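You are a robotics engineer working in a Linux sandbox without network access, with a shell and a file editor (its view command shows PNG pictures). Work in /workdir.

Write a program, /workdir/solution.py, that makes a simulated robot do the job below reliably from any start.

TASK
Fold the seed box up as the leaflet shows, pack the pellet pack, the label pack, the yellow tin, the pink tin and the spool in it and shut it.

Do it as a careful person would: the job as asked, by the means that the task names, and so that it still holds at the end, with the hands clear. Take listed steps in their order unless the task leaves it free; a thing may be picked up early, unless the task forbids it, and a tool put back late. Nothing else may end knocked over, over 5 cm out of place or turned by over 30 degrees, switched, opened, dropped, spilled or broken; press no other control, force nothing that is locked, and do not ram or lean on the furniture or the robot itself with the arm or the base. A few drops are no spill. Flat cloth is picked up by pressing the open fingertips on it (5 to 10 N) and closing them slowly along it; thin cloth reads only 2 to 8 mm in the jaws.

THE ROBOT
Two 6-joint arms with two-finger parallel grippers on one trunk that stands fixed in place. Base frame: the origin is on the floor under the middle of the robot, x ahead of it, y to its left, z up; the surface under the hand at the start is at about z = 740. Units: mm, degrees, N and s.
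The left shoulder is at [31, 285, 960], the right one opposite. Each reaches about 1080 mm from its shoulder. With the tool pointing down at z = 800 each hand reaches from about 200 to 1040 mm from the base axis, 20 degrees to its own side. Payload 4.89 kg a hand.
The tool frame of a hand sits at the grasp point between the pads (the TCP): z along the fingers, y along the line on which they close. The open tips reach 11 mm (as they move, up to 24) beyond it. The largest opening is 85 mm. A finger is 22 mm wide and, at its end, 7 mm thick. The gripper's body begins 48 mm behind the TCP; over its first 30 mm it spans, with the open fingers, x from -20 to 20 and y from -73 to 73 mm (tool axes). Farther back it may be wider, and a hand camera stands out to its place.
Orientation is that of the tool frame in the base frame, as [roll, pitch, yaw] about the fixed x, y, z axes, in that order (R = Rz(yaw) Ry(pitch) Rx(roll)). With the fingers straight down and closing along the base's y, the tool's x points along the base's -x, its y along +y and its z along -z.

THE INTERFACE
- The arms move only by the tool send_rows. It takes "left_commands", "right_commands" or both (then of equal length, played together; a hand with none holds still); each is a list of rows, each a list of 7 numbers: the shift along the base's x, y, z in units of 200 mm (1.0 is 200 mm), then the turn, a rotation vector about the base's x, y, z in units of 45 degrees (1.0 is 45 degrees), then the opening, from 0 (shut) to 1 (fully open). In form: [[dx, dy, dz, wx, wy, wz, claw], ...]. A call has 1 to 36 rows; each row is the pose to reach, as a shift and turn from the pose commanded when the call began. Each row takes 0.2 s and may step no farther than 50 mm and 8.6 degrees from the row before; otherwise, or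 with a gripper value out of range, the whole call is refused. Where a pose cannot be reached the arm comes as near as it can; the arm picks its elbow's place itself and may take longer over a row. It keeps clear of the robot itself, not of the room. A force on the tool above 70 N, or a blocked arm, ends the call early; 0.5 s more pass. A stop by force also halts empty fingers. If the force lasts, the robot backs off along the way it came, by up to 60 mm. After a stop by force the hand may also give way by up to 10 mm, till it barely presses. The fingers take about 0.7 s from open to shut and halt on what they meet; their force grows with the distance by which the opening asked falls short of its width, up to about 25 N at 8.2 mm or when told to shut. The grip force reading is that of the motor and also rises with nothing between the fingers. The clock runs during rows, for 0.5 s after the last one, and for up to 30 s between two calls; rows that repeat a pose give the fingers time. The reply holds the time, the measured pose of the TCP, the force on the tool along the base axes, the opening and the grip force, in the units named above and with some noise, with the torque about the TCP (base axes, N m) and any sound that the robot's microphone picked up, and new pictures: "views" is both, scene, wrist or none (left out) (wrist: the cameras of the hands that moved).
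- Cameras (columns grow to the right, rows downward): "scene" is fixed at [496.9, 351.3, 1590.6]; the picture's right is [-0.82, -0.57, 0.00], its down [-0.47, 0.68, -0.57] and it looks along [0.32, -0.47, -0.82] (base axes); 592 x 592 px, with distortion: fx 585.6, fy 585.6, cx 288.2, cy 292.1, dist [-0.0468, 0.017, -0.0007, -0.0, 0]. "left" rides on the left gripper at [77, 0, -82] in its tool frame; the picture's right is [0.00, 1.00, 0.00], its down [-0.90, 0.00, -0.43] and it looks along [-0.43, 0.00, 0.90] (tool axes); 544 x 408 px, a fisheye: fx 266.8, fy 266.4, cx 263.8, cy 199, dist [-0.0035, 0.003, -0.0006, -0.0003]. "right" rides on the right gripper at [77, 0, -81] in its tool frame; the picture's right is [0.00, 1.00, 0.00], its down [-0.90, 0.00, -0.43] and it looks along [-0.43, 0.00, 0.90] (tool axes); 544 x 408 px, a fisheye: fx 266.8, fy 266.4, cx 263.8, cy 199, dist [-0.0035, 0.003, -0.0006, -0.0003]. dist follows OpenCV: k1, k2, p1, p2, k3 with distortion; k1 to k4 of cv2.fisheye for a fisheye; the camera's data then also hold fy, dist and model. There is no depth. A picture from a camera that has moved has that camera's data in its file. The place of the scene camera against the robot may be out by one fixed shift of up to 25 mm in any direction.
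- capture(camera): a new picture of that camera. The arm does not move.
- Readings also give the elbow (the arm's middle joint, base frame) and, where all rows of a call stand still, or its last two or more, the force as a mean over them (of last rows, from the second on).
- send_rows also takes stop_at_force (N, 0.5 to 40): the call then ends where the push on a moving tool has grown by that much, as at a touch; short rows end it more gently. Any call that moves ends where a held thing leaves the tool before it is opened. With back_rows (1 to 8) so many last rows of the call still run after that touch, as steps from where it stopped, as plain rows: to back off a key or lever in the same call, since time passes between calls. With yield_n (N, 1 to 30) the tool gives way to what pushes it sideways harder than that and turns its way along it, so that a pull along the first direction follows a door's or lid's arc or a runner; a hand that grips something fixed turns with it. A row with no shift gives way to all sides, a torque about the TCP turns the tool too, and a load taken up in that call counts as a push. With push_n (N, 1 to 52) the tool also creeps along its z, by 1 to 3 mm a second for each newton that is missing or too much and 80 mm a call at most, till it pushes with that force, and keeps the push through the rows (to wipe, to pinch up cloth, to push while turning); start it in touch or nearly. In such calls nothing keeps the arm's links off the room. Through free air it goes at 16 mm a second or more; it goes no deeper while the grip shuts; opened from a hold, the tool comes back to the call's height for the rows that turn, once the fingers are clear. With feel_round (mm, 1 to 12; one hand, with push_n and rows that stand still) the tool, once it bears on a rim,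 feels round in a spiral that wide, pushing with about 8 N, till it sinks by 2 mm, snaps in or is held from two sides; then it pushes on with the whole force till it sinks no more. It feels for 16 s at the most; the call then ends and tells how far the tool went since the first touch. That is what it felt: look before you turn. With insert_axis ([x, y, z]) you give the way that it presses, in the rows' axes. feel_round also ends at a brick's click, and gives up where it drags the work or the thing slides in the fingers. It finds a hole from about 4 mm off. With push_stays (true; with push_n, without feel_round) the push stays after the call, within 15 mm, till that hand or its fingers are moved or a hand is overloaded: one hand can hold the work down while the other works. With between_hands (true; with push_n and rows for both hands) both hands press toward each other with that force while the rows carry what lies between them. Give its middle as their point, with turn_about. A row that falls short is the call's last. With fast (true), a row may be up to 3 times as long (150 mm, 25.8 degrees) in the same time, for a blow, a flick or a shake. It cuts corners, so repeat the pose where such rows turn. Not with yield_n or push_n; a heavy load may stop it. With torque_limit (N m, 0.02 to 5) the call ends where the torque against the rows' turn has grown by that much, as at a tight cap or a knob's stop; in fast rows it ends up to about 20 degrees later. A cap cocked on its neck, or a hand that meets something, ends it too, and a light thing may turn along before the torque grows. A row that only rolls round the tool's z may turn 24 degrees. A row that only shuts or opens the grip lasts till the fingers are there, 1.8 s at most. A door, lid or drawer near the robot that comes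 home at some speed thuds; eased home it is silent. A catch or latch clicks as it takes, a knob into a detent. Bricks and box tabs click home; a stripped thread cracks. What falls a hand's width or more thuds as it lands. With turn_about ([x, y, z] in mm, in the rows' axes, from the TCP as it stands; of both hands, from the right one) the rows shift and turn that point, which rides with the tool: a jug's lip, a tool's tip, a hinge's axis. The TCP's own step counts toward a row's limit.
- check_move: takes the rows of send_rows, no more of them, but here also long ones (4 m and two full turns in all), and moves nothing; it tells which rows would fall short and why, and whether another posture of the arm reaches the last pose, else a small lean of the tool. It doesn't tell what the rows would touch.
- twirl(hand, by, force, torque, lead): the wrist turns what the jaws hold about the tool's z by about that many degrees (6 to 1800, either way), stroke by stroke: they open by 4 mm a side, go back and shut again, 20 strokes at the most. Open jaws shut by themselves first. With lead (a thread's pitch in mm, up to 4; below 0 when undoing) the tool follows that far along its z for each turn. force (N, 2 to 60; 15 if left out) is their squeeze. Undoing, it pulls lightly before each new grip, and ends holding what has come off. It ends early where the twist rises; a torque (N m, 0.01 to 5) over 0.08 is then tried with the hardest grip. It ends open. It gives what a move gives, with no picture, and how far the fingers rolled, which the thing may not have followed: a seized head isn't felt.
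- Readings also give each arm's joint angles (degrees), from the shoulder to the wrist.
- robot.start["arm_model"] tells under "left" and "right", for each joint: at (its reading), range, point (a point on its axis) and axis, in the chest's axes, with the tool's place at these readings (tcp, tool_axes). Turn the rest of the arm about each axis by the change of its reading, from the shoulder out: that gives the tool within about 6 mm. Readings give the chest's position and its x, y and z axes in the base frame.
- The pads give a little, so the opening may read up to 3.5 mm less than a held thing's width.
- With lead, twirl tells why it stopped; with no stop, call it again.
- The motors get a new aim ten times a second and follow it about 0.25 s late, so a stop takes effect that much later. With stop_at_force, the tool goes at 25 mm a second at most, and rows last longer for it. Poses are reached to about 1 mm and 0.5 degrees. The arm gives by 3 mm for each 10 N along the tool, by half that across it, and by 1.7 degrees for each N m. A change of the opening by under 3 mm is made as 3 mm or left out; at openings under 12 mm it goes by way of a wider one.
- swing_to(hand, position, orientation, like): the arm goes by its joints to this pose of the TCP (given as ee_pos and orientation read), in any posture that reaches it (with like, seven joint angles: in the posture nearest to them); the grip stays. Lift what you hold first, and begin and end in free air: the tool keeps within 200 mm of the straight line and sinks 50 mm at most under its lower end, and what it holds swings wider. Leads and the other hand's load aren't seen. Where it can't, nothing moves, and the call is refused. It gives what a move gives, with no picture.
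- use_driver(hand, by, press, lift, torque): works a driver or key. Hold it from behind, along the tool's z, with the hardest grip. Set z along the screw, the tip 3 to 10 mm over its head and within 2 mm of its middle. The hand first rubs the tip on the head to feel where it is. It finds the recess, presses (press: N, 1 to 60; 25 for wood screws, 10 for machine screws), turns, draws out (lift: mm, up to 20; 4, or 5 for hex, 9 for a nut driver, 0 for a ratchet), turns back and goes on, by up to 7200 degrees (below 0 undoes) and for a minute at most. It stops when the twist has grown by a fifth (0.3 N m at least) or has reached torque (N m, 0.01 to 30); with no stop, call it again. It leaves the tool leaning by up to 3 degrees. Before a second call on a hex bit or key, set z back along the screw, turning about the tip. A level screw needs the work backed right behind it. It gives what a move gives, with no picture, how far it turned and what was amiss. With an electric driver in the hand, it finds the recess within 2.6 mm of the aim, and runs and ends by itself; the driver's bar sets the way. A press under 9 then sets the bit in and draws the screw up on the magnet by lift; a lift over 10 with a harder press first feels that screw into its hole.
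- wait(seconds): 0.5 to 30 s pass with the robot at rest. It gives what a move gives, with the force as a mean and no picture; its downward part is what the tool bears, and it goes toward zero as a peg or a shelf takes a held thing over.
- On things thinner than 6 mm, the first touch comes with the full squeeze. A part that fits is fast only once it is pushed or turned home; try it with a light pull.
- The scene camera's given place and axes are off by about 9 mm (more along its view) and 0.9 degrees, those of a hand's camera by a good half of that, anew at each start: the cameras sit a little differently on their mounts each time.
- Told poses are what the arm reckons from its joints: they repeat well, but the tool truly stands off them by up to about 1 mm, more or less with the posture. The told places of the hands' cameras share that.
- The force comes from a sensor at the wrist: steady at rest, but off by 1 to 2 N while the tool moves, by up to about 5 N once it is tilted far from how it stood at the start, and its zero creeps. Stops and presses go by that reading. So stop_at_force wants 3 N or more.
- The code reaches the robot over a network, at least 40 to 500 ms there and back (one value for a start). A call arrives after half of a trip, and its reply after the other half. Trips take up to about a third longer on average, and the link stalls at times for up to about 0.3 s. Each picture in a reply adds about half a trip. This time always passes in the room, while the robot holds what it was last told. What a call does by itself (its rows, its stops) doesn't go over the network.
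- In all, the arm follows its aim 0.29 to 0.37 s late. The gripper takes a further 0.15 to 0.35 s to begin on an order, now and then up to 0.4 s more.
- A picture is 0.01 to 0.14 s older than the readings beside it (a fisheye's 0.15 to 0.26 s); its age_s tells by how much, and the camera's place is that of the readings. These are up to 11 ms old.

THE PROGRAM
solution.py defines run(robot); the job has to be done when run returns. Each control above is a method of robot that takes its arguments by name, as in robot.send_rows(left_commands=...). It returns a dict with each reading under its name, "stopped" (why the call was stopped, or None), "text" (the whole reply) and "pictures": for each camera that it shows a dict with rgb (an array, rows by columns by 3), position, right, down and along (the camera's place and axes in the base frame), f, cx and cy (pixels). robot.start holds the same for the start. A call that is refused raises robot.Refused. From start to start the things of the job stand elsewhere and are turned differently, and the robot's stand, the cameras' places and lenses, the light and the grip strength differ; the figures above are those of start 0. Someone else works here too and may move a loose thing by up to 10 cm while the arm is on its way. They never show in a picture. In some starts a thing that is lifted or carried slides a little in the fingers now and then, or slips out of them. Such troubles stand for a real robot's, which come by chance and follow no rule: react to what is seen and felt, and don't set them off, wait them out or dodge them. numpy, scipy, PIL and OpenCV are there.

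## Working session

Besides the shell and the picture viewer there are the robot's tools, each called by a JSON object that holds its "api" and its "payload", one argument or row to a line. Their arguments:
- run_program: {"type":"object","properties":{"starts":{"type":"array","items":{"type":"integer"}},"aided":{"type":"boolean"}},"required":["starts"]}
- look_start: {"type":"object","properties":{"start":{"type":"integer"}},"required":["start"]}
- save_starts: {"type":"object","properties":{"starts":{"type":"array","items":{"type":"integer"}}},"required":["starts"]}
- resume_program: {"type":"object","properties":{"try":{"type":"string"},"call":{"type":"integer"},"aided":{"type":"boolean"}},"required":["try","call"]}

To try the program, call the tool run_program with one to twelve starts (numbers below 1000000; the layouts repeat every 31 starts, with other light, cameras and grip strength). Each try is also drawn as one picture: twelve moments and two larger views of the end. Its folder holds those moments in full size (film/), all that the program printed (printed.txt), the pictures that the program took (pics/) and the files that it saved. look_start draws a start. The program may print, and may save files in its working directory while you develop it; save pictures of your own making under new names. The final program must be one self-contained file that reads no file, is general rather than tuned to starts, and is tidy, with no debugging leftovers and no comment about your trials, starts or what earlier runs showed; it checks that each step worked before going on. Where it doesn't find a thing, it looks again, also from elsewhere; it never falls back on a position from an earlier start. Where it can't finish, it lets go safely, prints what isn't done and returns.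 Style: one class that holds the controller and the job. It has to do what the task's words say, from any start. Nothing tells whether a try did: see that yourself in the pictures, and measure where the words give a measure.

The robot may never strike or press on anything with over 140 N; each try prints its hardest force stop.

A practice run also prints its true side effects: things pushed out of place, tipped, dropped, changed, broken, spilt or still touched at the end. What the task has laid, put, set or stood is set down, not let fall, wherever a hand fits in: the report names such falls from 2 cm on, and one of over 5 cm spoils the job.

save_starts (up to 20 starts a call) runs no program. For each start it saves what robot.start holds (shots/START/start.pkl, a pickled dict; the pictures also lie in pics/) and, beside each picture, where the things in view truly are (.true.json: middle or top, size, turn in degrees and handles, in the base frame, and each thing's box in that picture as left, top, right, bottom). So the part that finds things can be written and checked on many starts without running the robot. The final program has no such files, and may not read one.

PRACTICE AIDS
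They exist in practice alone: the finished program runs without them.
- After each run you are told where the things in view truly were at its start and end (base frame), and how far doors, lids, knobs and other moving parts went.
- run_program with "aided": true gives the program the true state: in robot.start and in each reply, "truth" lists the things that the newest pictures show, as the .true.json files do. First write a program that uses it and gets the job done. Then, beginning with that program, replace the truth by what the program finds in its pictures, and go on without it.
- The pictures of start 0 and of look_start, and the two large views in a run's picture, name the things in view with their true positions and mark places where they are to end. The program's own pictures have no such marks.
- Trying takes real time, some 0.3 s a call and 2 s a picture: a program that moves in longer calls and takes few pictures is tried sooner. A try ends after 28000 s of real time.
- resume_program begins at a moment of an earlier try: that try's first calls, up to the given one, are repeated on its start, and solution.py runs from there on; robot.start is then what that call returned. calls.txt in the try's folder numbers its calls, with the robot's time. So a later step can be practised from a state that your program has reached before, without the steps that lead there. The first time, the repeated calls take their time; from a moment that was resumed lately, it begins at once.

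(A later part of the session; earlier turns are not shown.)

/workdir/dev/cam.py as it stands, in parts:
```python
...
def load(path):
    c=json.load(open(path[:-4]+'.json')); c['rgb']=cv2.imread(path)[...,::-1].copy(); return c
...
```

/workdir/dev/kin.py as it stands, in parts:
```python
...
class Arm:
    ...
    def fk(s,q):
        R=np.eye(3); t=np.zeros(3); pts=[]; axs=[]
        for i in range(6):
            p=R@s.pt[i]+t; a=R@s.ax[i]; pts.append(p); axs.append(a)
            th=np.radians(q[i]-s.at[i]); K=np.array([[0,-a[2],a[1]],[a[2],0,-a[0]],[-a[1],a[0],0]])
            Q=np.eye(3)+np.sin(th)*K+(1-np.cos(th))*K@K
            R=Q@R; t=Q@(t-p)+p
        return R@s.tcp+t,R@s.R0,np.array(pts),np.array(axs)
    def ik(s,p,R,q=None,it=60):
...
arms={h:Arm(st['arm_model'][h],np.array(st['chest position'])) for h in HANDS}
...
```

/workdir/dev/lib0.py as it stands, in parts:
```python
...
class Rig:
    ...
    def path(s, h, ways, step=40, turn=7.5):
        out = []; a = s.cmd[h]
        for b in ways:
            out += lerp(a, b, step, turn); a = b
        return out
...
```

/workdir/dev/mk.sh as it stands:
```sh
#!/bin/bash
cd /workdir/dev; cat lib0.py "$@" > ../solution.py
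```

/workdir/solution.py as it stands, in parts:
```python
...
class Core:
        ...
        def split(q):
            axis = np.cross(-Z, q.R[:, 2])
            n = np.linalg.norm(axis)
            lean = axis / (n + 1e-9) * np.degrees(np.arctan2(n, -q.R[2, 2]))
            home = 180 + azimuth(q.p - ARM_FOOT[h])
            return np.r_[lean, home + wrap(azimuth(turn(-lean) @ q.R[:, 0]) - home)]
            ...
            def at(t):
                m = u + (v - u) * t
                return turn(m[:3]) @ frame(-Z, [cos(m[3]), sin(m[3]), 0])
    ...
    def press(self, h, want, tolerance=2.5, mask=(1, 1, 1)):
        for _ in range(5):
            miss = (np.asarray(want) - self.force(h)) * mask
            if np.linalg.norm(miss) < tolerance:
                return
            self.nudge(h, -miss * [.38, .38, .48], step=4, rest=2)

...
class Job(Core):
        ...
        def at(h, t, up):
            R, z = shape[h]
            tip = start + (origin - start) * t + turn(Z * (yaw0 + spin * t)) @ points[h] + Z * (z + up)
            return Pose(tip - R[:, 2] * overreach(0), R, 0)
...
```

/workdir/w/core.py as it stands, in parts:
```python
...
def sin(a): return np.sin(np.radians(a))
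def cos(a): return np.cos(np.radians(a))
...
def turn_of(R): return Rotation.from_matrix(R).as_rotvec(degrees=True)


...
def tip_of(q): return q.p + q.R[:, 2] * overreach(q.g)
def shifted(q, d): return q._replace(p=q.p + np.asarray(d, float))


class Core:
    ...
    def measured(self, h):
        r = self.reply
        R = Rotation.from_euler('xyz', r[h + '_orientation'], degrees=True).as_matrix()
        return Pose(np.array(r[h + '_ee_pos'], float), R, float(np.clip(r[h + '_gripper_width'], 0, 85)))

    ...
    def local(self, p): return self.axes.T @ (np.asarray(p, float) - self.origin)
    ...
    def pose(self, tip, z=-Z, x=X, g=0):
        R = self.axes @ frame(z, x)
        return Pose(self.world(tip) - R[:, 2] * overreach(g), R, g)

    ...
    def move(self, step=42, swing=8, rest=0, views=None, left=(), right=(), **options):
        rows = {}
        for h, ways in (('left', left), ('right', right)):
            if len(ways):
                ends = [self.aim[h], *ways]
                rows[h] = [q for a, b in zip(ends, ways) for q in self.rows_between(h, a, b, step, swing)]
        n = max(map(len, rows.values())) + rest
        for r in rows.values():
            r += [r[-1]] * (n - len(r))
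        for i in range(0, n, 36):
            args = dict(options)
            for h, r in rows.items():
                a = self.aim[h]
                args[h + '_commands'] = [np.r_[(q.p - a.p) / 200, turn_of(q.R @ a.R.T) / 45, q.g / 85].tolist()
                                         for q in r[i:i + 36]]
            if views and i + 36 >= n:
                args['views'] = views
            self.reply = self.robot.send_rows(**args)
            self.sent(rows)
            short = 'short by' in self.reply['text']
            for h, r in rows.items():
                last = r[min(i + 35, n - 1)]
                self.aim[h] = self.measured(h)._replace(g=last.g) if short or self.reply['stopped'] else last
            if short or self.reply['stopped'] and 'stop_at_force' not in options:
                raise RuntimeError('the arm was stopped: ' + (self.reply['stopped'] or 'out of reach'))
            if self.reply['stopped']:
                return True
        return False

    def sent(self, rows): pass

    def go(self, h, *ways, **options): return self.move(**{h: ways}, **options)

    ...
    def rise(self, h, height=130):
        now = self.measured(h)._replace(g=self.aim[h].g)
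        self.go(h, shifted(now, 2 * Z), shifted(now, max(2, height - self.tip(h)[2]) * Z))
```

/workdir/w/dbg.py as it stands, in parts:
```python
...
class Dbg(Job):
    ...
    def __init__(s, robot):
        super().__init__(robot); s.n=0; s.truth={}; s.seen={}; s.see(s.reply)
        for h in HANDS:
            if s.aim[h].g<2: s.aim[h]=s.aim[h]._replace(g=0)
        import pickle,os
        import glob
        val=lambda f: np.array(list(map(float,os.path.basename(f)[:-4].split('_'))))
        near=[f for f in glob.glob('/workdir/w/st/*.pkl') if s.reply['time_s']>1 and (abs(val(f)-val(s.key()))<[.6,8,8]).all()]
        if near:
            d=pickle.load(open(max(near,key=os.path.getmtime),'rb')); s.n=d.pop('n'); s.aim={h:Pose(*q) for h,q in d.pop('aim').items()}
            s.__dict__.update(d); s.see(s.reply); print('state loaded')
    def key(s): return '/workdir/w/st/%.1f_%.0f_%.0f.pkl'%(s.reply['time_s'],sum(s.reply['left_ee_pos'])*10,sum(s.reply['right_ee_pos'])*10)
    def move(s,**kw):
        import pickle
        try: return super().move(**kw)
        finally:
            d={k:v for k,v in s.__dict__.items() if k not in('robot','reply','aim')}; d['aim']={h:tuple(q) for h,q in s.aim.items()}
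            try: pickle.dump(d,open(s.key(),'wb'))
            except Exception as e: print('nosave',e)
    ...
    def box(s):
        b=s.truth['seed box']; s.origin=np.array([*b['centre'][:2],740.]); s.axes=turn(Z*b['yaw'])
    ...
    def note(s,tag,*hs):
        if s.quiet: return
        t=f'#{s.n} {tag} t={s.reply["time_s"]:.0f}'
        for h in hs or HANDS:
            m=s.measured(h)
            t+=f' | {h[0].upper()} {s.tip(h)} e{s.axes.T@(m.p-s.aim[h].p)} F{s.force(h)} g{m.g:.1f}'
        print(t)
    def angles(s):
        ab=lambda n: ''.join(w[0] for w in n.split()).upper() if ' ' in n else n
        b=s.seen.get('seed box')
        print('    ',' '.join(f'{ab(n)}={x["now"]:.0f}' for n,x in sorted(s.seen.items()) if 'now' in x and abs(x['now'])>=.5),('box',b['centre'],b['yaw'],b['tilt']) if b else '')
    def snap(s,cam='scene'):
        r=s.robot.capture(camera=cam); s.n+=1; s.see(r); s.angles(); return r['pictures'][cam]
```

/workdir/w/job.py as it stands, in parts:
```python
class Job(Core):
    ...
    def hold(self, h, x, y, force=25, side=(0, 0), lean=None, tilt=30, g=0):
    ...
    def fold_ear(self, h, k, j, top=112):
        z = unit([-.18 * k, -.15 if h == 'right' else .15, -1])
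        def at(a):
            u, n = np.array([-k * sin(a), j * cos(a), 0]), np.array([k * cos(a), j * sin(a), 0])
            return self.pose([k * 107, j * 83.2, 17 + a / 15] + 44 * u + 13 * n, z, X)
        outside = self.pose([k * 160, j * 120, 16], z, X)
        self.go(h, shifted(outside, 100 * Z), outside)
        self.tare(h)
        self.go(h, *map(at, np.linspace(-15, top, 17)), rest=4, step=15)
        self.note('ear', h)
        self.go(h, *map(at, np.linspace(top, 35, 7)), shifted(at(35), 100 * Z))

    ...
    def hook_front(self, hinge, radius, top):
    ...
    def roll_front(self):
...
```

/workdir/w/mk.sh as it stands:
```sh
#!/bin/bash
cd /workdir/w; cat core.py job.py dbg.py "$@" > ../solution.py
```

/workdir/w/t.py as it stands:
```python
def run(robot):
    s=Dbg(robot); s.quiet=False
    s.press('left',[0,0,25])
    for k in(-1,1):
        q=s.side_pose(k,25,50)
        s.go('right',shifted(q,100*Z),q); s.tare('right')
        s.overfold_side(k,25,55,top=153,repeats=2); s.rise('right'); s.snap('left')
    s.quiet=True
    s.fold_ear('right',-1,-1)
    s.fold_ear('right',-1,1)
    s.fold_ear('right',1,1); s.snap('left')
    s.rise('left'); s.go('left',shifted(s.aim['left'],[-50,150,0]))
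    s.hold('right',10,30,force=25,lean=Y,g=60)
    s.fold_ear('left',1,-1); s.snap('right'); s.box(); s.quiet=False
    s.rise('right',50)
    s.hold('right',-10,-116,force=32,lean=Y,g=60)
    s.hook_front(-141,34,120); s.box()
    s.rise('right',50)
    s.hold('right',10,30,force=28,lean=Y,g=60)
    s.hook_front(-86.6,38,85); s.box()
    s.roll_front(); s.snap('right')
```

View /workdir/runs/025_start9/film.png

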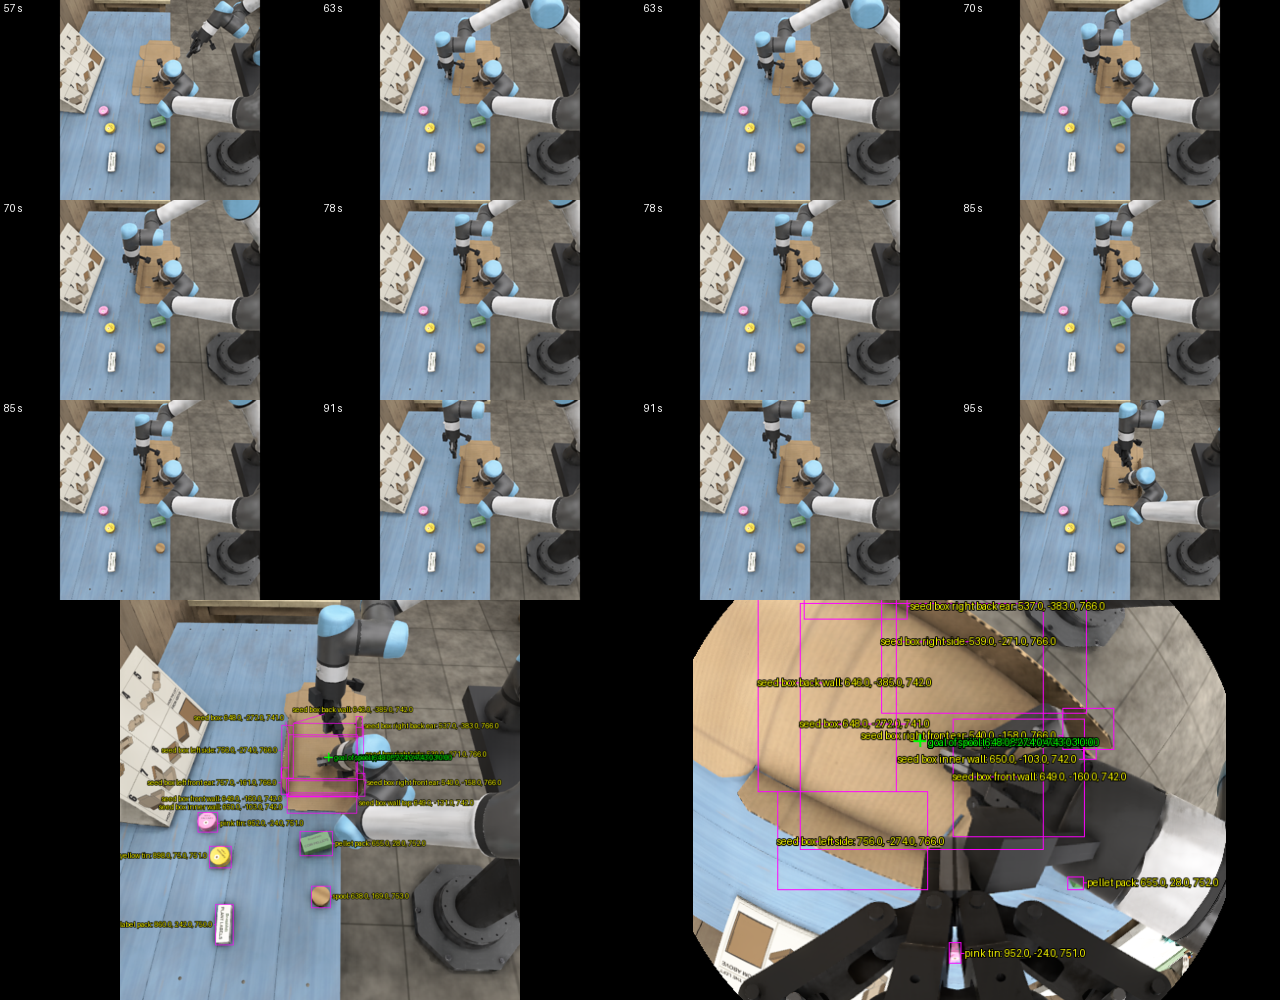

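```bash
cd /workdir/w; rm st/94.5_11593_12779.pkl st/92.5_11763_13811.pkl st/91.1_11762_13810.pkl; python - <<'E'
s=open('dbg.py').read()
s=s.replace("<[.6,8,8]","<[.9,25,25]")
s=s.replace("print('state loaded')","print('state loaded')\n        elif s.reply['time_s']>1: raise SystemExit('no state for '+s.key())")
open('dbg.py','w').write(s)
E
./mk.sh t.py
```

```text
(no output)
```

{"api": "resume_program", "payload": {
  "try": "023_start9",
  "call": 35,
  "aided": true
}}

```text
start 9: the program crashed; ended at 135 s after 17 calls; force stops 1, the hardest at 75 N; side effects: seed box is still touched; picture: runs/026_start9/film.png
truly, at the start (base frame, mm): seed box middle [752.0, -245.0, 741.0], turned 173.0 degrees; pellet pack middle [655.0, 28.0, 752.0], turned -159.0 degrees; seed box inside top [752.0, -247.0, 743.0], turned 173.0 degrees; label pack middle [860.0, 242.0, 750.0], turned 96.0 degrees; yellow tin middle [898.0, 75.0, 751.0], turned -42.0 degrees; pink tin middle [952.0, -24.0, 751.0], turned 1.0 degrees; spool middle [638.0, 169.0, 753.0], turned 156.0 degrees; seed box right back ear middle [612.0, -340.0, 741.0], turned to 0.0 degrees (shut 90.0, open 0.0); seed box right side middle [626.0, -229.0, 741.0], turned to 0.0 degrees (shut 90.0, open 0.0); seed box right lid wing middle [608.0, -451.0, 741.0], turned to 0.0 degrees (shut 90.0, open 0.0); seed box back wall middle [738.0, -356.0, 741.0], turned to -0.0 degrees (shut 90.0, open 0.0); seed box right front ear middle [640.0, -117.0, 741.0], turned to -0.0 degrees (shut 90.0, open 0.0); seed box lid middle [724.0, -462.0, 741.0], turned to 0.0 degrees (shut 90.0, open 0.0); seed box front wall middle [766.0, -134.0, 741.0], turned to -0.0 degrees (shut 90.0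, open 0.0); seed box lid flap middle [712.0, -564.0, 741.0], turned to 0.0 degrees (shut 90.0, open 0.0); seed box wall top middle [770.0, -105.0, 741.0], turned to -0.0 degrees (shut 90.0, open 0.0)
truly, at the end (base frame, mm): seed box middle [682.0, -274.0, 742.0], turned 179.0 degrees; pellet pack middle [655.0, 28.0, 752.0], turned -159.0 degrees; seed box inside top [682.0, -276.0, 743.0], turned 179.0 degrees; label pack middle [860.0, 242.0, 750.0], turned 96.0 degrees; yellow tin middle [898.0, 75.0, 751.0], turned -42.0 degrees; pink tin middle [952.0, -24.0, 751.0], turned 1.0 degrees; spool middle [638.0, 169.0, 753.0], turned 156.0 degrees; seed box front wall middle [685.0, -162.0, 742.0], turned to 0.0 degrees (shut 90.0, open 0.0); seed box right side middle [579.0, -272.0, 767.0], turned to 85.4 degrees (shut 90.0, open 0.0); seed box wall top middle [685.0, -133.0, 742.0], turned to 0.1 degrees (shut 90.0, open 0.0); seed box left side middle [786.0, -277.0, 767.0], turned to 84.6 degrees (shut 90.0, open 0.0); seed box right front ear middle [575.0, -160.0, 766.0], turned to -11.5 degrees (shut 90.0, open 0.0); seed box inner wall middle [686.0, -105.0, 742.0], turned to -0.0 degrees (shut 90.0, open 0.0); seed box left front ear middle [793.0, -165.0, 766.0], turned to -8.9 degrees (shut 90.0, open 0.0); seed box back wall middle [680.0, -387.0, 741.0], turned to -0.0 degrees (shut 90.0, open 0.0); seed box right back ear middle [570.0, -383.0, 766.0], turned to -11.5 degrees (shut 90.0, open 0.0)
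truly, parts that move: seed box right back ear turns from 90 (shut) to 0 (open) degrees: 0 at the start, -27.9 to 0 on the way, -11.5 at the end; seed box right side turns from 90 (shut) to 0 (open) degrees: 0 at the start, 0 to 146.6 on the way, 85.4 at the end; seed box right lid wing turns from 90 (shut) to 0 (open) degrees: 0 at the start, 0 to 0 on the way, 0 at the end; seed box back wall turns from 90 (shut) to 0 (open) degrees: -0 at the start, -0 to -0 on the way, -0 at the end; seed box right front ear turns from 90 (shut) to 0 (open) degrees: -0 at the start, -27.9 to -0 on the way, -11.5 at the end; seed box lid turns from 90 (shut) to 0 (open) degrees: 0 at the start, 0 to 0 on the way, 0 at the end; seed box front wall turns from 90 (shut) to 0 (open) degrees: -0 at the start, -0 to -0 on the way, 0 at the end; seed box lid flap turns from 90 (shut) to 0 (open) degrees: 0 at the start, 0 to 0 on the way, 0 at the end
state loaded
#38 over t=100 | R [-83.6  25.5  24.7] e[-3.   0.5  5.1] F[-8.4 -1.6  8.9] g0.0
#40 over t=108 | R [-83.6  25.4  24.4] e[-3.   0.3  4.8] F[-9.6  0.7  7. ] g0.0
     LBE=-9 LFE=-9 LS=85 RS=74 ('box', [665.0, -280.0, 741.0], 179.0, 0)
#45 over t=120 | R [82.1 25.2 23. ] e[1.9 0.2 3.4] F[ 9.1  1.  12.4] g0.0
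#47 over t=128 | R [81.9 25.1 22.6] e[1.7 0.1 3. ] F[ 6.9  1.5 11.6] g0.0
     LFE=-9 LS=85 RBE=-12 RFE=-12 RS=86 ('box', [666.0, -280.0, 741.0], 179.0, 0)
#51 >> stops so far: 1, the hardest at 75 N stopped in row 7 (left hand): the force on the tool passed i
Traceback (most recent call last):
  File "solution.py", line 302, in run
    s.fold_ear('right',-1,-1)
    ~~~~~~~~~~^^^^^^^^^^^^^^^
  File "solution.py", line 212, in fold_ear
    self.go(h, shifted(outside, 100 * Z), outside)
    ~~~~~~~^^^^^^^^^^^^^^^^^^^^^^^^^^^^^^^^^^^^^^^
  File "solution.py", line 110, in go
    def go(self, h, *ways, **options): return self.move(**{h: ways}, **options)
                                              ~~~~~~~~~^^^^^^^^^^^^^^^^^^^^^^^^
  File "solution.py", line 266, in move
    try: return super().move(**kw)
                ~~~~~~~~~~~~^^^^^^
  File "solution.py", line 103, in move
    raise RuntimeError('the arm was stopped: ' + (self.reply['stopped'] or 'out of reach'))
RuntimeError: the arm was stopped: stopped in row 7 (left hand): the force on the tool passed its limit at 75 N (the readings are from after the stop) (hand on the other arm); the commanded pose is now the measured one
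```

```bash
cd /workdir; cat dev/kin.py; python -c "
import pickle
d=pickle.load(open('shots/9/start.pkl','rb'))
print(d.keys())
import json
for h in ('left','right'): print(h, json.dumps(d['arm_model'][h]))
print(d['left_joint angles'], d['right_joint angles'])
import glob
for i in range(0,31,3):
    d=pickle.load(open(f'shots/{i}/start.pkl','rb')); print(i,d['chest position'],d['left_ee_pos'],d['right_ee_pos'],d['left_orientation'],d['pictures']['scene']['position'])
"
```

```text
import numpy as np, pickle
from scipy.spatial.transform import Rotation as Rot
from lib0 import *
class Arm:
    def __init__(s, m, chest):
        k=[0,1,3,4,5,6]
        s.at=np.array(m['at'])[k]; s.rng=np.array(m['range'])[k]; s.pt=np.array(m['point'])[k]+chest
        s.ax=np.array([unit(a) for a in np.array(m['axis'])[k]]); s.tcp=np.array(m['tcp'])+chest; s.R0=Rot.from_matrix(np.array(m['tool_axes']).T).as_matrix()
    def fk(s,q):
        R=np.eye(3); t=np.zeros(3); pts=[]; axs=[]
        for i in range(6):
            p=R@s.pt[i]+t; a=R@s.ax[i]; pts.append(p); axs.append(a)
            th=np.radians(q[i]-s.at[i]); K=np.array([[0,-a[2],a[1]],[a[2],0,-a[0]],[-a[1],a[0],0]])
            Q=np.eye(3)+np.sin(th)*K+(1-np.cos(th))*K@K
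            R=Q@R; t=Q@(t-p)+p
        return R@s.tcp+t,R@s.R0,np.array(pts),np.array(axs)
    def ik(s,p,R,q=None,it=60):
        q=np.array(s.at if q is None else q,float)
        for _ in range(it):
            p0,R0,pts,axs=s.fk(q)
            e=np.r_[p-p0,200*Rot.from_matrix(R@R0.T).as_rotvec()]
            if np.linalg.norm(e)<.05: break
            J=np.r_[np.cross(axs,p0-pts).T,200*axs.T]
            d=np.degrees(J.T@np.linalg.solve(J@J.T+25*np.eye(6),e))
            q=np.clip(q+d*min(1,15/np.abs(d).max()),s.rng[:,0],s.rng[:,1])
        return q,np.linalg.norm(e)
st=pickle.load(open('/workdir/shots/0/start.pkl','rb'))
arms={h:Arm(st['arm_model'][h],np.array(st['chest position'])) for h in HANDS}
if __name__=='__main__':
    print(arms['right'].fk([13.3,35.5,103.0,138.7,90.0,13.2])[:2])
    print(arms['left'].fk([-10.3,18.9,99.9,98.4,27.3,-112.7])[:2])
    for tilt in (0,20,35,50):
      print('tilt',tilt)
      for y in range(100,-451,-50):
        row=''
        for x in range(600,1001,50):
            d=unit([x-60,y-420,0]); z=np.cos(np.radians(tilt))*np.array([0,0,-1])+np.sin(np.radians(tilt))*d
            R=frame(z,[-1,0,0]); q,e=arms['left'].ik(np.array([x,y,743])-24*z,R)
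            row+=f'{q[2]:5.0f}' if e<1 else '    -'
        print(f'{y:5d}',row)
dict_keys(['stopped', 'text', 'time_s', 'left_ee_pos', 'left_orientation', 'left_ft_force', 'left_moment', 'left_gripper_width', 'left_finger_force', 'left_joint angles', 'left_elbow', 'right_ee_pos', 'right_orientation', 'right_ft_force', 'right_moment', 'right_gripper_width', 'right_finger_force', 'right_joint angles', 'right_elbow', 'chest position', 'chest axes', 'pictures', 'arm_model'])
left {"at": [7.09, -1.51, 0.0, 103.7, 102.22, 90.0, 7.07], "range": [[-170.0, 170.0], [-95.0, 112.0], [0.0, 0.0], [2.0, 164.0], [-66.0, 273.0], [-170.0, 170.0], [-175.0, 175.0]], "point": [[60.0, 420.0, 0.0], [43.0, 283.1, 0.0], [43.0, 283.1, 0.0], [48.0, 414.4, 424.9], [428.2, 367.1, 342.1], [412.6, 241.1, 342.1], [511.8, 228.7, 242.1]], "axis": [[0.0, 0.0, -1.0], [0.1235, 0.9923, 0.0], [0.0, 0.0, 0.0], [0.1235, 0.9923, 0.0], [-0.1235, -0.9923, 0.0], [0.9924, -0.1235, 0.0005], [-0.0004, 0.0001, 1.0]], "slides": [false, false, false, false, false, false, false], "tcp": [511.9, 228.7, 100.1], "tool_axes": [[-1.0, 0.0003, -0.0004], [0.0003, 1.0, -0.0001], [0.0004, -0.0001, -1.0]]}
right {"at": [-4.05, 1.83, 0.0, 106.97, 108.9, 90.0, -4.08], "range": [[-170.0, 170.0], [-95.0, 112.0], [0.0, 0.0], [2.0, 164.0], [-66.0, 273.0], [-170.0, 170.0], [-175.0, 175.0]], "point": [[60.0, -420.0, 0.0], [69.8, -282.3, 0.0], [69.8, -282.3, 0.0], [74.1, -414.0, 424.8], [444.2, -440.2, 298.4], [453.2, -313.5, 298.4], [553.1, -320.6, 198.6]], "axis": [[0.0, 0.0, 1.0], [0.0707, 0.9975, 0.0], [0.0, 0.0, 0.0], [0.0707, 0.9975, 0.0], [-0.0707, -0.9975, 0.0], [-0.9975, 0.0707, -0.0016], [0.0016, -0.0001, -1.0]], "slides": [false, false, false, false, false, false, false], "tcp": [553.3, -320.6, 56.5], "tool_axes": [[-1.0, -0.0004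, -0.0016], [-0.0004, 1.0, -0.0001], [0.0016, -0.0001, -1.0]]}
[7.1, -1.5, 0.0, 103.7, 102.2, 90.0, 7.1] [-4.1, 1.8, 0.0, 107.0, 108.9, 90.0, -4.1]
0 [-0.2, -0.1, 959.8] [529.8, 183.2, 996.9] [674.0, -260.5, 1045.8] [179.9, 0.1, 180.0] [ 496.9  351.3 1590.6]
3 [-0.1, 0.0, 959.9] [674.6, 201.0, 1026.8] [587.4, -239.5, 1000.2] [-180.0, 0.0, -180.0] [ 577.7 -671.  1667.8]
6 [-0.0, -0.1, 960.1] [598.1, 263.0, 972.6] [525.0, -195.2, 1076.6] [-180.0, 0.0, -179.9] [ 424.7 -649.1 1541.6]
9 [0.3, 0.1, 960.1] [511.9, 228.8, 1060.2] [553.4, -320.4, 1016.5] [-180.0, 0.0, -180.0] [ 651.7  436.9 1587.2]
12 [0.0, -0.1, 960.1] [519.2, 211.2, 1026.6] [509.9, -231.7, 1018.3] [180.0, 0.0, 180.0] [ 575.5  463.1 1529.4]
15 [-0.1, 0.1, 960.1] [622.3, 275.8, 1001.4] [577.3, -334.9, 1067.1] [180.0, 0.1, -179.9] [ 303.1  153.  1650.3]
18 [-0.1, 0.1, 960.1] [571.5, 282.6, 1036.9] [545.4, -131.1, 993.4] [180.0, 0.1, -180.0] [ 245.3 -876.3 2271.9]
21 [0.1, -0.1, 959.8] [601.4, 303.7, 1019.0] [636.8, -206.8, 998.4] [-179.9, 0.0, -179.9] [   32.5 -1279.   1862.6]
24 [0.1, 0.1, 959.9] [674.2, 277.1, 1056.7] [704.7, -215.1, 975.6] [180.0, 0.0, -180.0] [ 563.1  315.5 1617.8]
27 [0.1, -0.0, 960.0] [540.9, 147.7, 1063.4] [556.3, -248.2, 1069.8] [-180.0, 0.0, 180.0] [ 752.7 -916.8 1451.6]
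30 [0.1, -0.1, 960.0] [509.4, 332.4, 983.8] [631.4, -227.9, 1072.1] [180.0, 0.0, 180.0] [ 694.9 -608.1 1627.8]
```

View /workdir/runs/026_start9/film.png

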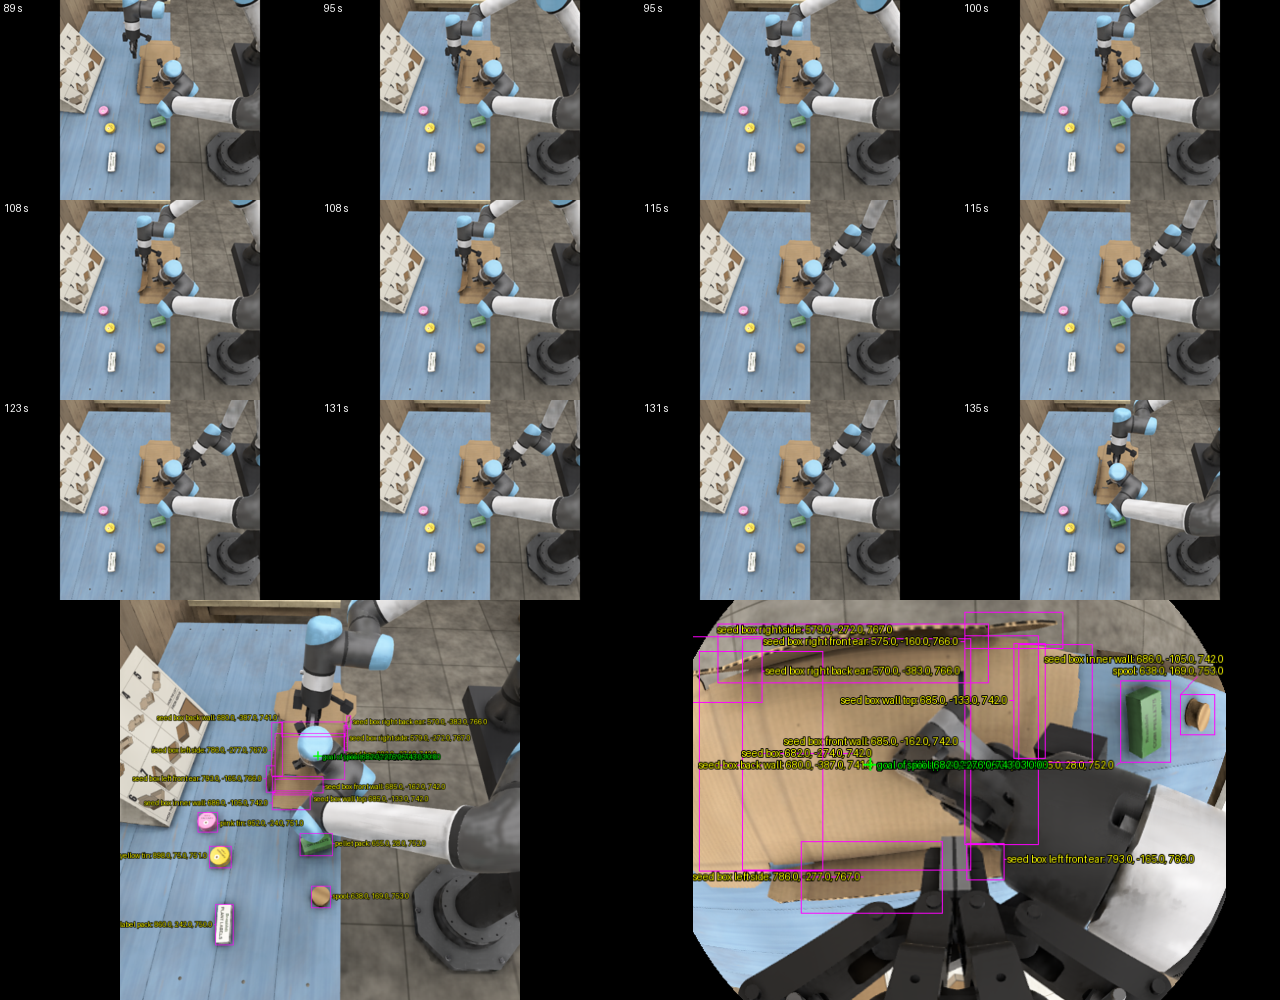

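```bash
cd /workdir/w; cat > dry.py <<'E'
"""Kinematic dry run: python dry.py [state-time]  (runs ../solution.py against a fake robot)"""
import sys,glob,pickle,os,numpy as np,traceback
sys.path.insert(0,'/workdir/dev')
from kin import arms
from scipy.spatial.transform import Rotation as Rot
def hand_spheres(g):
    S=[]
    for s in(-1,1):
        o=g/2; tipz=np.interp(g,[0,20,50,70,85],[24,24,21,16,11])
        for x in(-5,5):
            for z in(tipz-6,tipz-18,tipz-30): S.append((x,s*(o+4),z,6.5))
        k=np.interp(g,[0,85],[50,61])
        for t in(0,.33,.66,1): S.append((0,s*((o+13)*(1-t)+k*t),(tipz-46)*(1-t)+(-62)*t,15))
        S.append((0,s*25,-65,20))
    S+=[(0,0,-90,40),(0,0,-120,40),(0,0,-150,42),(0,0,-180,42),(0,0,-210,42),(0,0,-242,46),(0,0,-265,42)]
    for y in(-10,10): S+=[(82,y,-98,22),(55,y,-112,16),(-42,y,-100,18)]
    return np.array(S,float)
def spheres(h,q,g):
    p,R,pts,axs=arms[h].fk(q); H=hand_spheres(g)
    out=[np.c_[p+H[:,:3]@R.T,H[:,3]]]
    def cap(a,b,r,e0=0,e1=0):
        d=(b-a)/np.linalg.norm(b-a); a=a-d*e0; b=b+d*e1
        n=int(np.linalg.norm(b-a)/30)+2
        out.append(np.c_[np.linspace(a,b,n),np.full(n,r)])
    w=p-242*R[:,2]
    cap(pts[4],w,44,20,0); cap(pts[3],pts[4],44,20,0); cap(pts[2],pts[3],48)
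    return np.vstack(out),len(H)
class Fake:
    class Refused(Exception): pass
    def __init__(s,aim,truth,edge=591,verbose=True):
        s.p={h:np.array(aim[h][0]) for h in aim}; s.R={h:np.array(aim[h][1]) for h in aim}; s.g={h:aim[h][2] for h in aim}
        s.q={}
        for h in aim:
            a=arms[h]; p0,R0,*_=a.fk(a.at); q=a.at
            best=None
            for d in(0,120,-120):
                q0=a.at.copy(); q0[5]=np.clip(q0[5]+d,-170,170)
                q,e=a.ik(s.p[h],s.R[h],q0,200)
                if best is None or e<best[1]-.1: best=(q,e)
            s.q[h]=best[0]
        s.truth=truth; s.t=0; s.n=0; s.edge=edge; s.start=s.reply(); s.issues=[]; s.verbose=verbose; s.dry=True
    def reply(s):
        r={'time_s':s.t,'stopped':None,'text':'time_s','truth':s.truth,'pictures':{}}
        for h in s.p:
            r[h+'_ee_pos']=list(s.p[h]); r[h+'_orientation']=list(Rot.from_matrix(s.R[h]).as_euler('xyz',degrees=True))
            r[h+'_gripper_width']=s.g[h]; r[h+'_ft_force']=[0,0,0]; r[h+'_moment']=[0,0,0]; r[h+'_finger_force']=0
        return r
    def where(s):
        return ' < '.join(f'{f.name}:{f.lineno}' for f in reversed(traceback.extract_stack()) if f.filename=='sol' and f.name not in('move','go','nudge'))
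    def send_rows(s,left_commands=None,right_commands=None,**kw):
        s.n+=1; cmd={h:c for h,c in(('left',left_commands),('right',right_commands)) if c}
        p0,R0=dict(s.p),dict(s.R); gap=(999,); low=(999,); miss=(0,)
        for i in range(len(next(iter(cmd.values())))):
            for h,c in cmd.items():
                r=np.array(c[i]); p=p0[h]+200*r[:3]; R=Rot.from_rotvec(45*r[3:6],degrees=True).as_matrix()@R0[h]
                if np.linalg.norm(p-s.p[h])>50 or Rot.from_matrix(R@s.R[h].T).magnitude()>np.radians(8.6) or not 0<=r[6]<=1: print('REFUSED',s.where())
                s.p[h],s.R[h],s.g[h]=p,R,85*r[6]
                s.q[h],e=arms[h].ik(p,R,s.q[h],30); miss=max(miss,(round(e,1),h,i,tuple(s.q[h].round().tolist())))
            (A,n),(B,_)=[spheres(h,s.q[h],s.g[h]) for h in('left','right')]
            D=np.linalg.norm(A[:,None,:3]-B[None,:,:3],axis=2)-A[:,3:]-B[:,3]
            a,b=np.unravel_index(D.argmin(),D.shape); gap=min(gap,(round(D.min()),i,int(a),int(b)))
            for h,S in(('L',A),('R',B)):
                body=np.ones(len(S),bool); body[[0,1,2,3,4,5,11,12,13,14,15,16]]=False
                dz=np.hypot(np.maximum(s.edge-S[:,0],0),np.maximum(S[:,2]-740,0))-S[:,3]
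                dz[~body]=999; low=min(low,(round(dz.min()),h,i,int(dz.argmin())))
            s.t+=.2
        s.t+=.8
        msg=(f' GAP{gap}' if gap[0]<12 else '')+(f' LOW{low}' if low[0]<5 else '')+(f' MISS{miss}' if miss[0]>1 else '')
        if msg:
            s.issues.append(msg+' '+s.where())
            if s.verbose: print('!!',s.issues[-1])
        return s.reply()
    def capture(s,camera): r=s.reply(); r['pictures']={camera:None}; return r
    def wait(s,seconds): s.t+=seconds; return s.reply()
def load():
    ns={'__name__':'sol'}; exec(compile(open('/workdir/solution.py').read(),'sol','exec'),ns); return ns
if __name__=='__main__':
    ns=load()
    t=float(sys.argv[1])
    if t>0:
        f=max([f for f in glob.glob('/workdir/w/st/*.pkl') if abs(float(os.path.basename(f).split('_')[0])-t)<.35],key=os.path.getmtime)
        d=pickle.load(open(f,'rb')); truth=list(d['truth'].values())
        r=Fake(d['aim'],truth); r.state=d
    else:
        st=pickle.load(open('/workdir/shots/9/start.pkl','rb'))
        import json
        r=Fake({h:(st[h+'_ee_pos'],Rot.from_euler('xyz',st[h+'_orientation'],degrees=True).as_matrix(),85) for h in('left','right')},json.load(open('/workdir/shots/9/pics/000_scene.true.json'))['things']); r.state=None
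    ns['run'](r); print('dry done',r.n,'calls',round(r.t),'s')
E
python - <<'E'
s=open('dbg.py').read()
s=s.replace("        import glob\n","""        import glob
        s.dry=getattr(robot,'dry',None) is True
        if s.dry:
            if robot.state: s.__dict__.update({k:v for k,v in robot.state.items() if k not in('aim','dry')})
            return
""")
s=s.replace("        import pickle\n        try:","        import pickle\n        if s.dry: return super().move(**kw)\n        try:")
s=s.replace("not in('robot','reply','aim')","not in('robot','reply','aim','dry')")
s=s.replace("        if s.quiet: return","        if s.quiet or s.dry: return")
s=s.replace("    def angles(s):\n","    def press(s,*a,**k):\n        if not s.dry: return super().press(*a,**k)\n    def angles(s):\n        if s.dry: return\n")
open('dbg.py','w').write(s)
E
./mk.sh t.py; time python dry.py 89.2
```

```text
!!  GAP(-5, 3, 32, 19) run:307
!!  GAP(7, 3, 32, 11) run:307
!!  GAP(-17, 3, 29, 1) fold_ear:212 < run:310
!!  GAP(-16, 17, 30, 29) fold_ear:214 < run:310
!!  GAP(-16, 0, 30, 29) fold_ear:216 < run:310
dry done 55 calls 157 s
real	0m1.145s
user	0m1.217s
sys	0m0.059s
```

```bash
cd /workdir/w; python - <<'E'
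s=open('core.py').read()
s+='''
    def route(self, h, q, height=130):
        """Way points to above the pose q that keep to the hand's own side of the box."""
        ends = [self.aim[h], q]
        ends = [shifted(e, Z * max(0, height - self.local(tip_of(e))[2])) for e in ends]
        a, b = (self.local(tip_of(e)) for e in ends)
        if abs(a[0] - b[0]) < 60:
            return ends
        lane = max(a[1], b[1], 150) if h == 'right' else min(a[1], b[1], -170)
        return [ends[0], *(shifted(e, self.axes @ Y * (lane - p[1])) for e, p in zip(ends, (a, b))), ends[1]]
'''
open('core.py','w').write(s)
s=open('job.py').read()
s=s.replace("""        def at(a):
            u, n = np.array([-k * sin(a), j * cos(a), 0]), np.array([k * cos(a), j * sin(a), 0])
            return self.pose([k * 107, j * 83.2, 17 + a / 15] + 44 * u + 13 * n, z, X)
        outside = self.pose([k * 160, j * 120, 16], z, X)
        self.go(h, shifted(outside, 100 * Z), outside)""","""        x = Y if h == 'right' and j < 0 else X
        def at(a):
            u, n = np.array([-k * sin(a), j * cos(a), 0]), np.array([k * cos(a), j * sin(a), 0])
            return self.pose([k * 104, j * 83.2, 17 + a / 15] + 44 * u + 13 * n, z, x)
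        outside = self.pose([k * 160, j * 115, 16], z, x)
        self.go(h, *self.route(h, outside), outside)""")
s=s.replace("np.linspace(-15, top, 17)","np.linspace(-25, top, 18)")
open('job.py','w').write(s)
E
cat > t.py <<'E'
def run(robot):
    s=Dbg(robot); s.quiet=True
    s.fold_ear('right',1,1)
    s.fold_ear('right',-1,1)
    s.fold_ear('right',-1,-1); s.snap('left')
    s.rise('left'); s.go('left',shifted(s.aim['left'],[-50,150,0]))
    s.hold('right',10,30,force=25,lean=Y,g=60)
    s.fold_ear('left',1,-1); s.snap('right'); s.box(); s.quiet=False
    s.rise('right',50)
    s.hold('right',-10,-116,force=32,lean=Y,g=60)
    s.hook_front(-141,34,120); s.box()
    s.rise('right',50)
    s.hold('right',10,30,force=28,lean=Y,g=60)
    s.hook_front(-86.6,38,85); s.box()
    s.roll_front(); s.snap('right')
E
./mk.sh t.py; tail -4 ../runs/026_start9/calls.txt; python dry.py $(tail -2 ../runs/026_start9/calls.txt | head -1 | cut -d' ' -f2)
```

```text
49 130.9 s send_rows
50 132.5 s send_rows
51 132.7 s capture
52 134.9 s send_rows
!!  GAP(3, 16, 9, 18) fold_ear:225 < run:317
!!  GAP(3, 1, 9, 18) fold_ear:227 < run:317
dry done 43 calls 123 s
```

{"api": "resume_program", "payload": {
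  "try": "026_start9",
  "call": 51,
  "aided": true
}}

```text
start 9: the program crashed; ended at 200 s after 20 calls; force stops 0; side effects: none; picture: runs/027_start9/film.png
truly, at the start (base frame, mm): seed box middle [752.0, -245.0, 741.0], turned 173.0 degrees; pellet pack middle [655.0, 28.0, 752.0], turned -159.0 degrees; seed box inside top [752.0, -247.0, 743.0], turned 173.0 degrees; label pack middle [860.0, 242.0, 750.0], turned 96.0 degrees; yellow tin middle [898.0, 75.0, 751.0], turned -42.0 degrees; pink tin middle [952.0, -24.0, 751.0], turned 1.0 degrees; spool middle [638.0, 169.0, 753.0], turned 156.0 degrees; seed box right back ear middle [612.0, -340.0, 741.0], turned to 0.0 degrees (shut 90.0, open 0.0); seed box right side middle [626.0, -229.0, 741.0], turned to 0.0 degrees (shut 90.0, open 0.0); seed box right lid wing middle [608.0, -451.0, 741.0], turned to 0.0 degrees (shut 90.0, open 0.0); seed box back wall middle [738.0, -356.0, 741.0], turned to -0.0 degrees (shut 90.0, open 0.0); seed box right front ear middle [640.0, -117.0, 741.0], turned to -0.0 degrees (shut 90.0, open 0.0); seed box lid middle [724.0, -462.0, 741.0], turned to 0.0 degrees (shut 90.0, open 0.0); seed box front wall middle [766.0, -134.0, 741.0], turned to -0.0 degrees (shut 90.0, open 0.0); seed box lid flap middle [712.0, -564.0, 741.0], turned to 0.0 degrees (shut 90.0, open 0.0); seed box wall top middle [770.0, -105.0, 741.0], turned to -0.0 degrees (shut 90.0, open 0.0)
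truly, at the end (base frame, mm): seed box middle [665.0, -280.0, 742.0], turned 179.0 degrees; pellet pack middle [655.0, 28.0, 752.0], turned -159.0 degrees; seed box inside top [665.0, -281.0, 743.0], turned 179.0 degrees; label pack middle [860.0, 242.0, 750.0], turned 96.0 degrees; yellow tin middle [898.0, 75.0, 751.0], turned -42.0 degrees; pink tin middle [952.0, -24.0, 751.0], turned 1.0 degrees; spool middle [638.0, 169.0, 753.0], turned 156.0 degrees; seed box right back ear middle [584.0, -376.0, 770.0], turned to 60.2 degrees (shut 90.0, open 0.0); seed box back wall middle [664.0, -392.0, 741.0], turned to -0.0 degrees (shut 90.0, open 0.0); seed box right side middle [561.0, -279.0, 767.0], turned to 83.5 degrees (shut 90.0, open 0.0); seed box left back ear middle [744.0, -379.0, 770.0], turned to 58.7 degrees (shut 90.0, open 0.0); seed box right front ear middle [587.0, -181.0, 770.0], turned to 59.5 degrees (shut 90.0, open 0.0); seed box left side middle [770.0, -281.0, 767.0], turned to 83.2 degrees (shut 90.0, open 0.0); seed box left front ear middle [744.0, -186.0, 770.0], turned to 66.7 degrees (shut 90.0, open 0.0); seed box front wall middle [666.0, -167.0, 742.0], turned to 0.0 degrees (shut 90.0, open 0.0); seed box wall top middle [667.0, -139.0, 742.0], turned to 0.1 degrees (shut 90.0, open 0.0)
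truly, parts that move: seed box right back ear turns from 90 (shut) to 0 (open) degrees: 0 at the start, -27.9 to 114.4 on the way, 60.2 at the end; seed box right side turns from 90 (shut) to 0 (open) degrees: 0 at the start, 0 to 146.6 on the way, 83.5 at the end; seed box right lid wing turns from 90 (shut) to 0 (open) degrees: 0 at the start, 0 to 0.1 on the way, 0.1 at the end; seed box back wall turns from 90 (shut) to 0 (open) degrees: -0 at the start, -0 to -0 on the way, -0 at the end; seed box right front ear turns from 90 (shut) to 0 (open) degrees: -0 at the start, -27.9 to 113.4 on the way, 59.5 at the end; seed box lid turns from 90 (shut) to 0 (open) degrees: 0 at the start, 0 to 0 on the way, 0 at the end; seed box front wall turns from 90 (shut) to 0 (open) degrees: -0 at the start, -0 to -0 on the way, 0 at the end; seed box lid flap turns from 90 (shut) to 0 (open) degrees: 0 at the start, 0 to 0 on the way, 0 at the end
state loaded
     LFE=67 LS=83 RBE=60 RFE=-12 RS=84 ('box', [665.0, -280.0, 741.0], 179.0, 0)
     LBE=59 LFE=67 LS=83 RBE=60 RFE=60 RS=84 ('box', [665.0, -280.0, 741.0], 179.0, 0)
#69 >>  stopped in row 2 (right hand): the held thing left the tool;
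Traceback (most recent call last):
  File "solution.py", line 321, in run
    s.rise('right',50)
    ~~~~~~^^^^^^^^^^^^
  File "solution.py", line 124, in rise
    self.go(h, shifted(now, 2 * Z), shifted(now, max(2, height - self.tip(h)[2]) * Z))
    ~~~~~~~^^^^^^^^^^^^^^^^^^^^^^^^^^^^^^^^^^^^^^^^^^^^^^^^^^^^^^^^^^^^^^^^^^^^^^^^^^^
  File "solution.py", line 110, in go
    def go(self, h, *ways, **options): return self.move(**{h: ways}, **options)
                                              ~~~~~~~~~^^^^^^^^^^^^^^^^^^^^^^^^
  File "solution.py", line 282, in move
    try: return super().move(**kw)
                ~~~~~~~~~~~~^^^^^^
  File "solution.py", line 103, in move
    raise RuntimeError('the arm was stopped: ' + (self.reply['stopped'] or 'out of reach'))
RuntimeError: the arm was stopped: stopped in row 2 (right hand): the held thing left the tool; the commanded pose is now the measured one
```

```bash
cd /workdir/w; python - <<'E'
s=open('core.py').read()
i=s.index("        for i in range(0, n, 36):"); j=s.index("    def sent(")
s=s[:i]+'''        done = 0
        while done < n:
            args, end = dict(options), min(done + 36, n)
            for h, r in rows.items():
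                a = self.aim[h]
                args[h + '_commands'] = [np.r_[(q.p - a.p) / 200, turn_of(q.R @ a.R.T) / 45, q.g / 85].tolist()
                                         for q in r[done:end]]
            if views and end == n:
                args['views'] = views
            self.reply = self.robot.send_rows(**args)
            self.sent(rows)
            stop = self.reply['stopped'] or ('out of reach' if 'short by' in self.reply['text'] else '')
            for h, r in rows.items():
                self.aim[h] = self.measured(h)._replace(g=r[end - 1].g) if stop else r[end - 1]
            if 'left the tool' in stop:
                ways = {h: r[done + int(re.search(r'row (\\d+)', stop)[1]) - 1:] for h, r in rows.items()}
                return self.move(step, swing, 0, views, **ways, **options)
            if stop:
                if 'stop_at_force' in options and stop != 'out of reach':
                    return True
                raise RuntimeError('the arm was stopped: ' + stop)
            done = end
        return False

'''+s[j:]
s=s.replace("import numpy as np\n","import re\nimport numpy as np\n",1)
s=s.replace("return self.move(step, swing, 0, views, **ways, **options)","return self.move(step=step, swing=swing, views=views, **ways, **options)")
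open('core.py','w').write(s)
E
cat > t.py <<'E'
def run(robot):
    s=Dbg(robot); s.snap('right'); s.box(); s.quiet=False
    s.rise('right',50)
    s.hold('right',-10,-116,force=32,lean=Y,g=60)
    s.hook_front(-141,34,120); s.box()
    s.rise('right',50)
    s.hold('right',10,30,force=28,lean=Y,g=60)
    s.hook_front(-86.6,38,85); s.box()
    s.roll_front(); s.snap('right')
E
./mk.sh t.py; tail -4 ../runs/027_start9/calls.txt; python dry.py $(tail -2 ../runs/027_start9/calls.txt | head -1 | cut -d' ' -f2)
```

```text
68 194.3 s send_rows
69 198.0 s send_rows
70 198.2 s capture
71 199.5 s send_rows
dry done 27 calls 61 s
```

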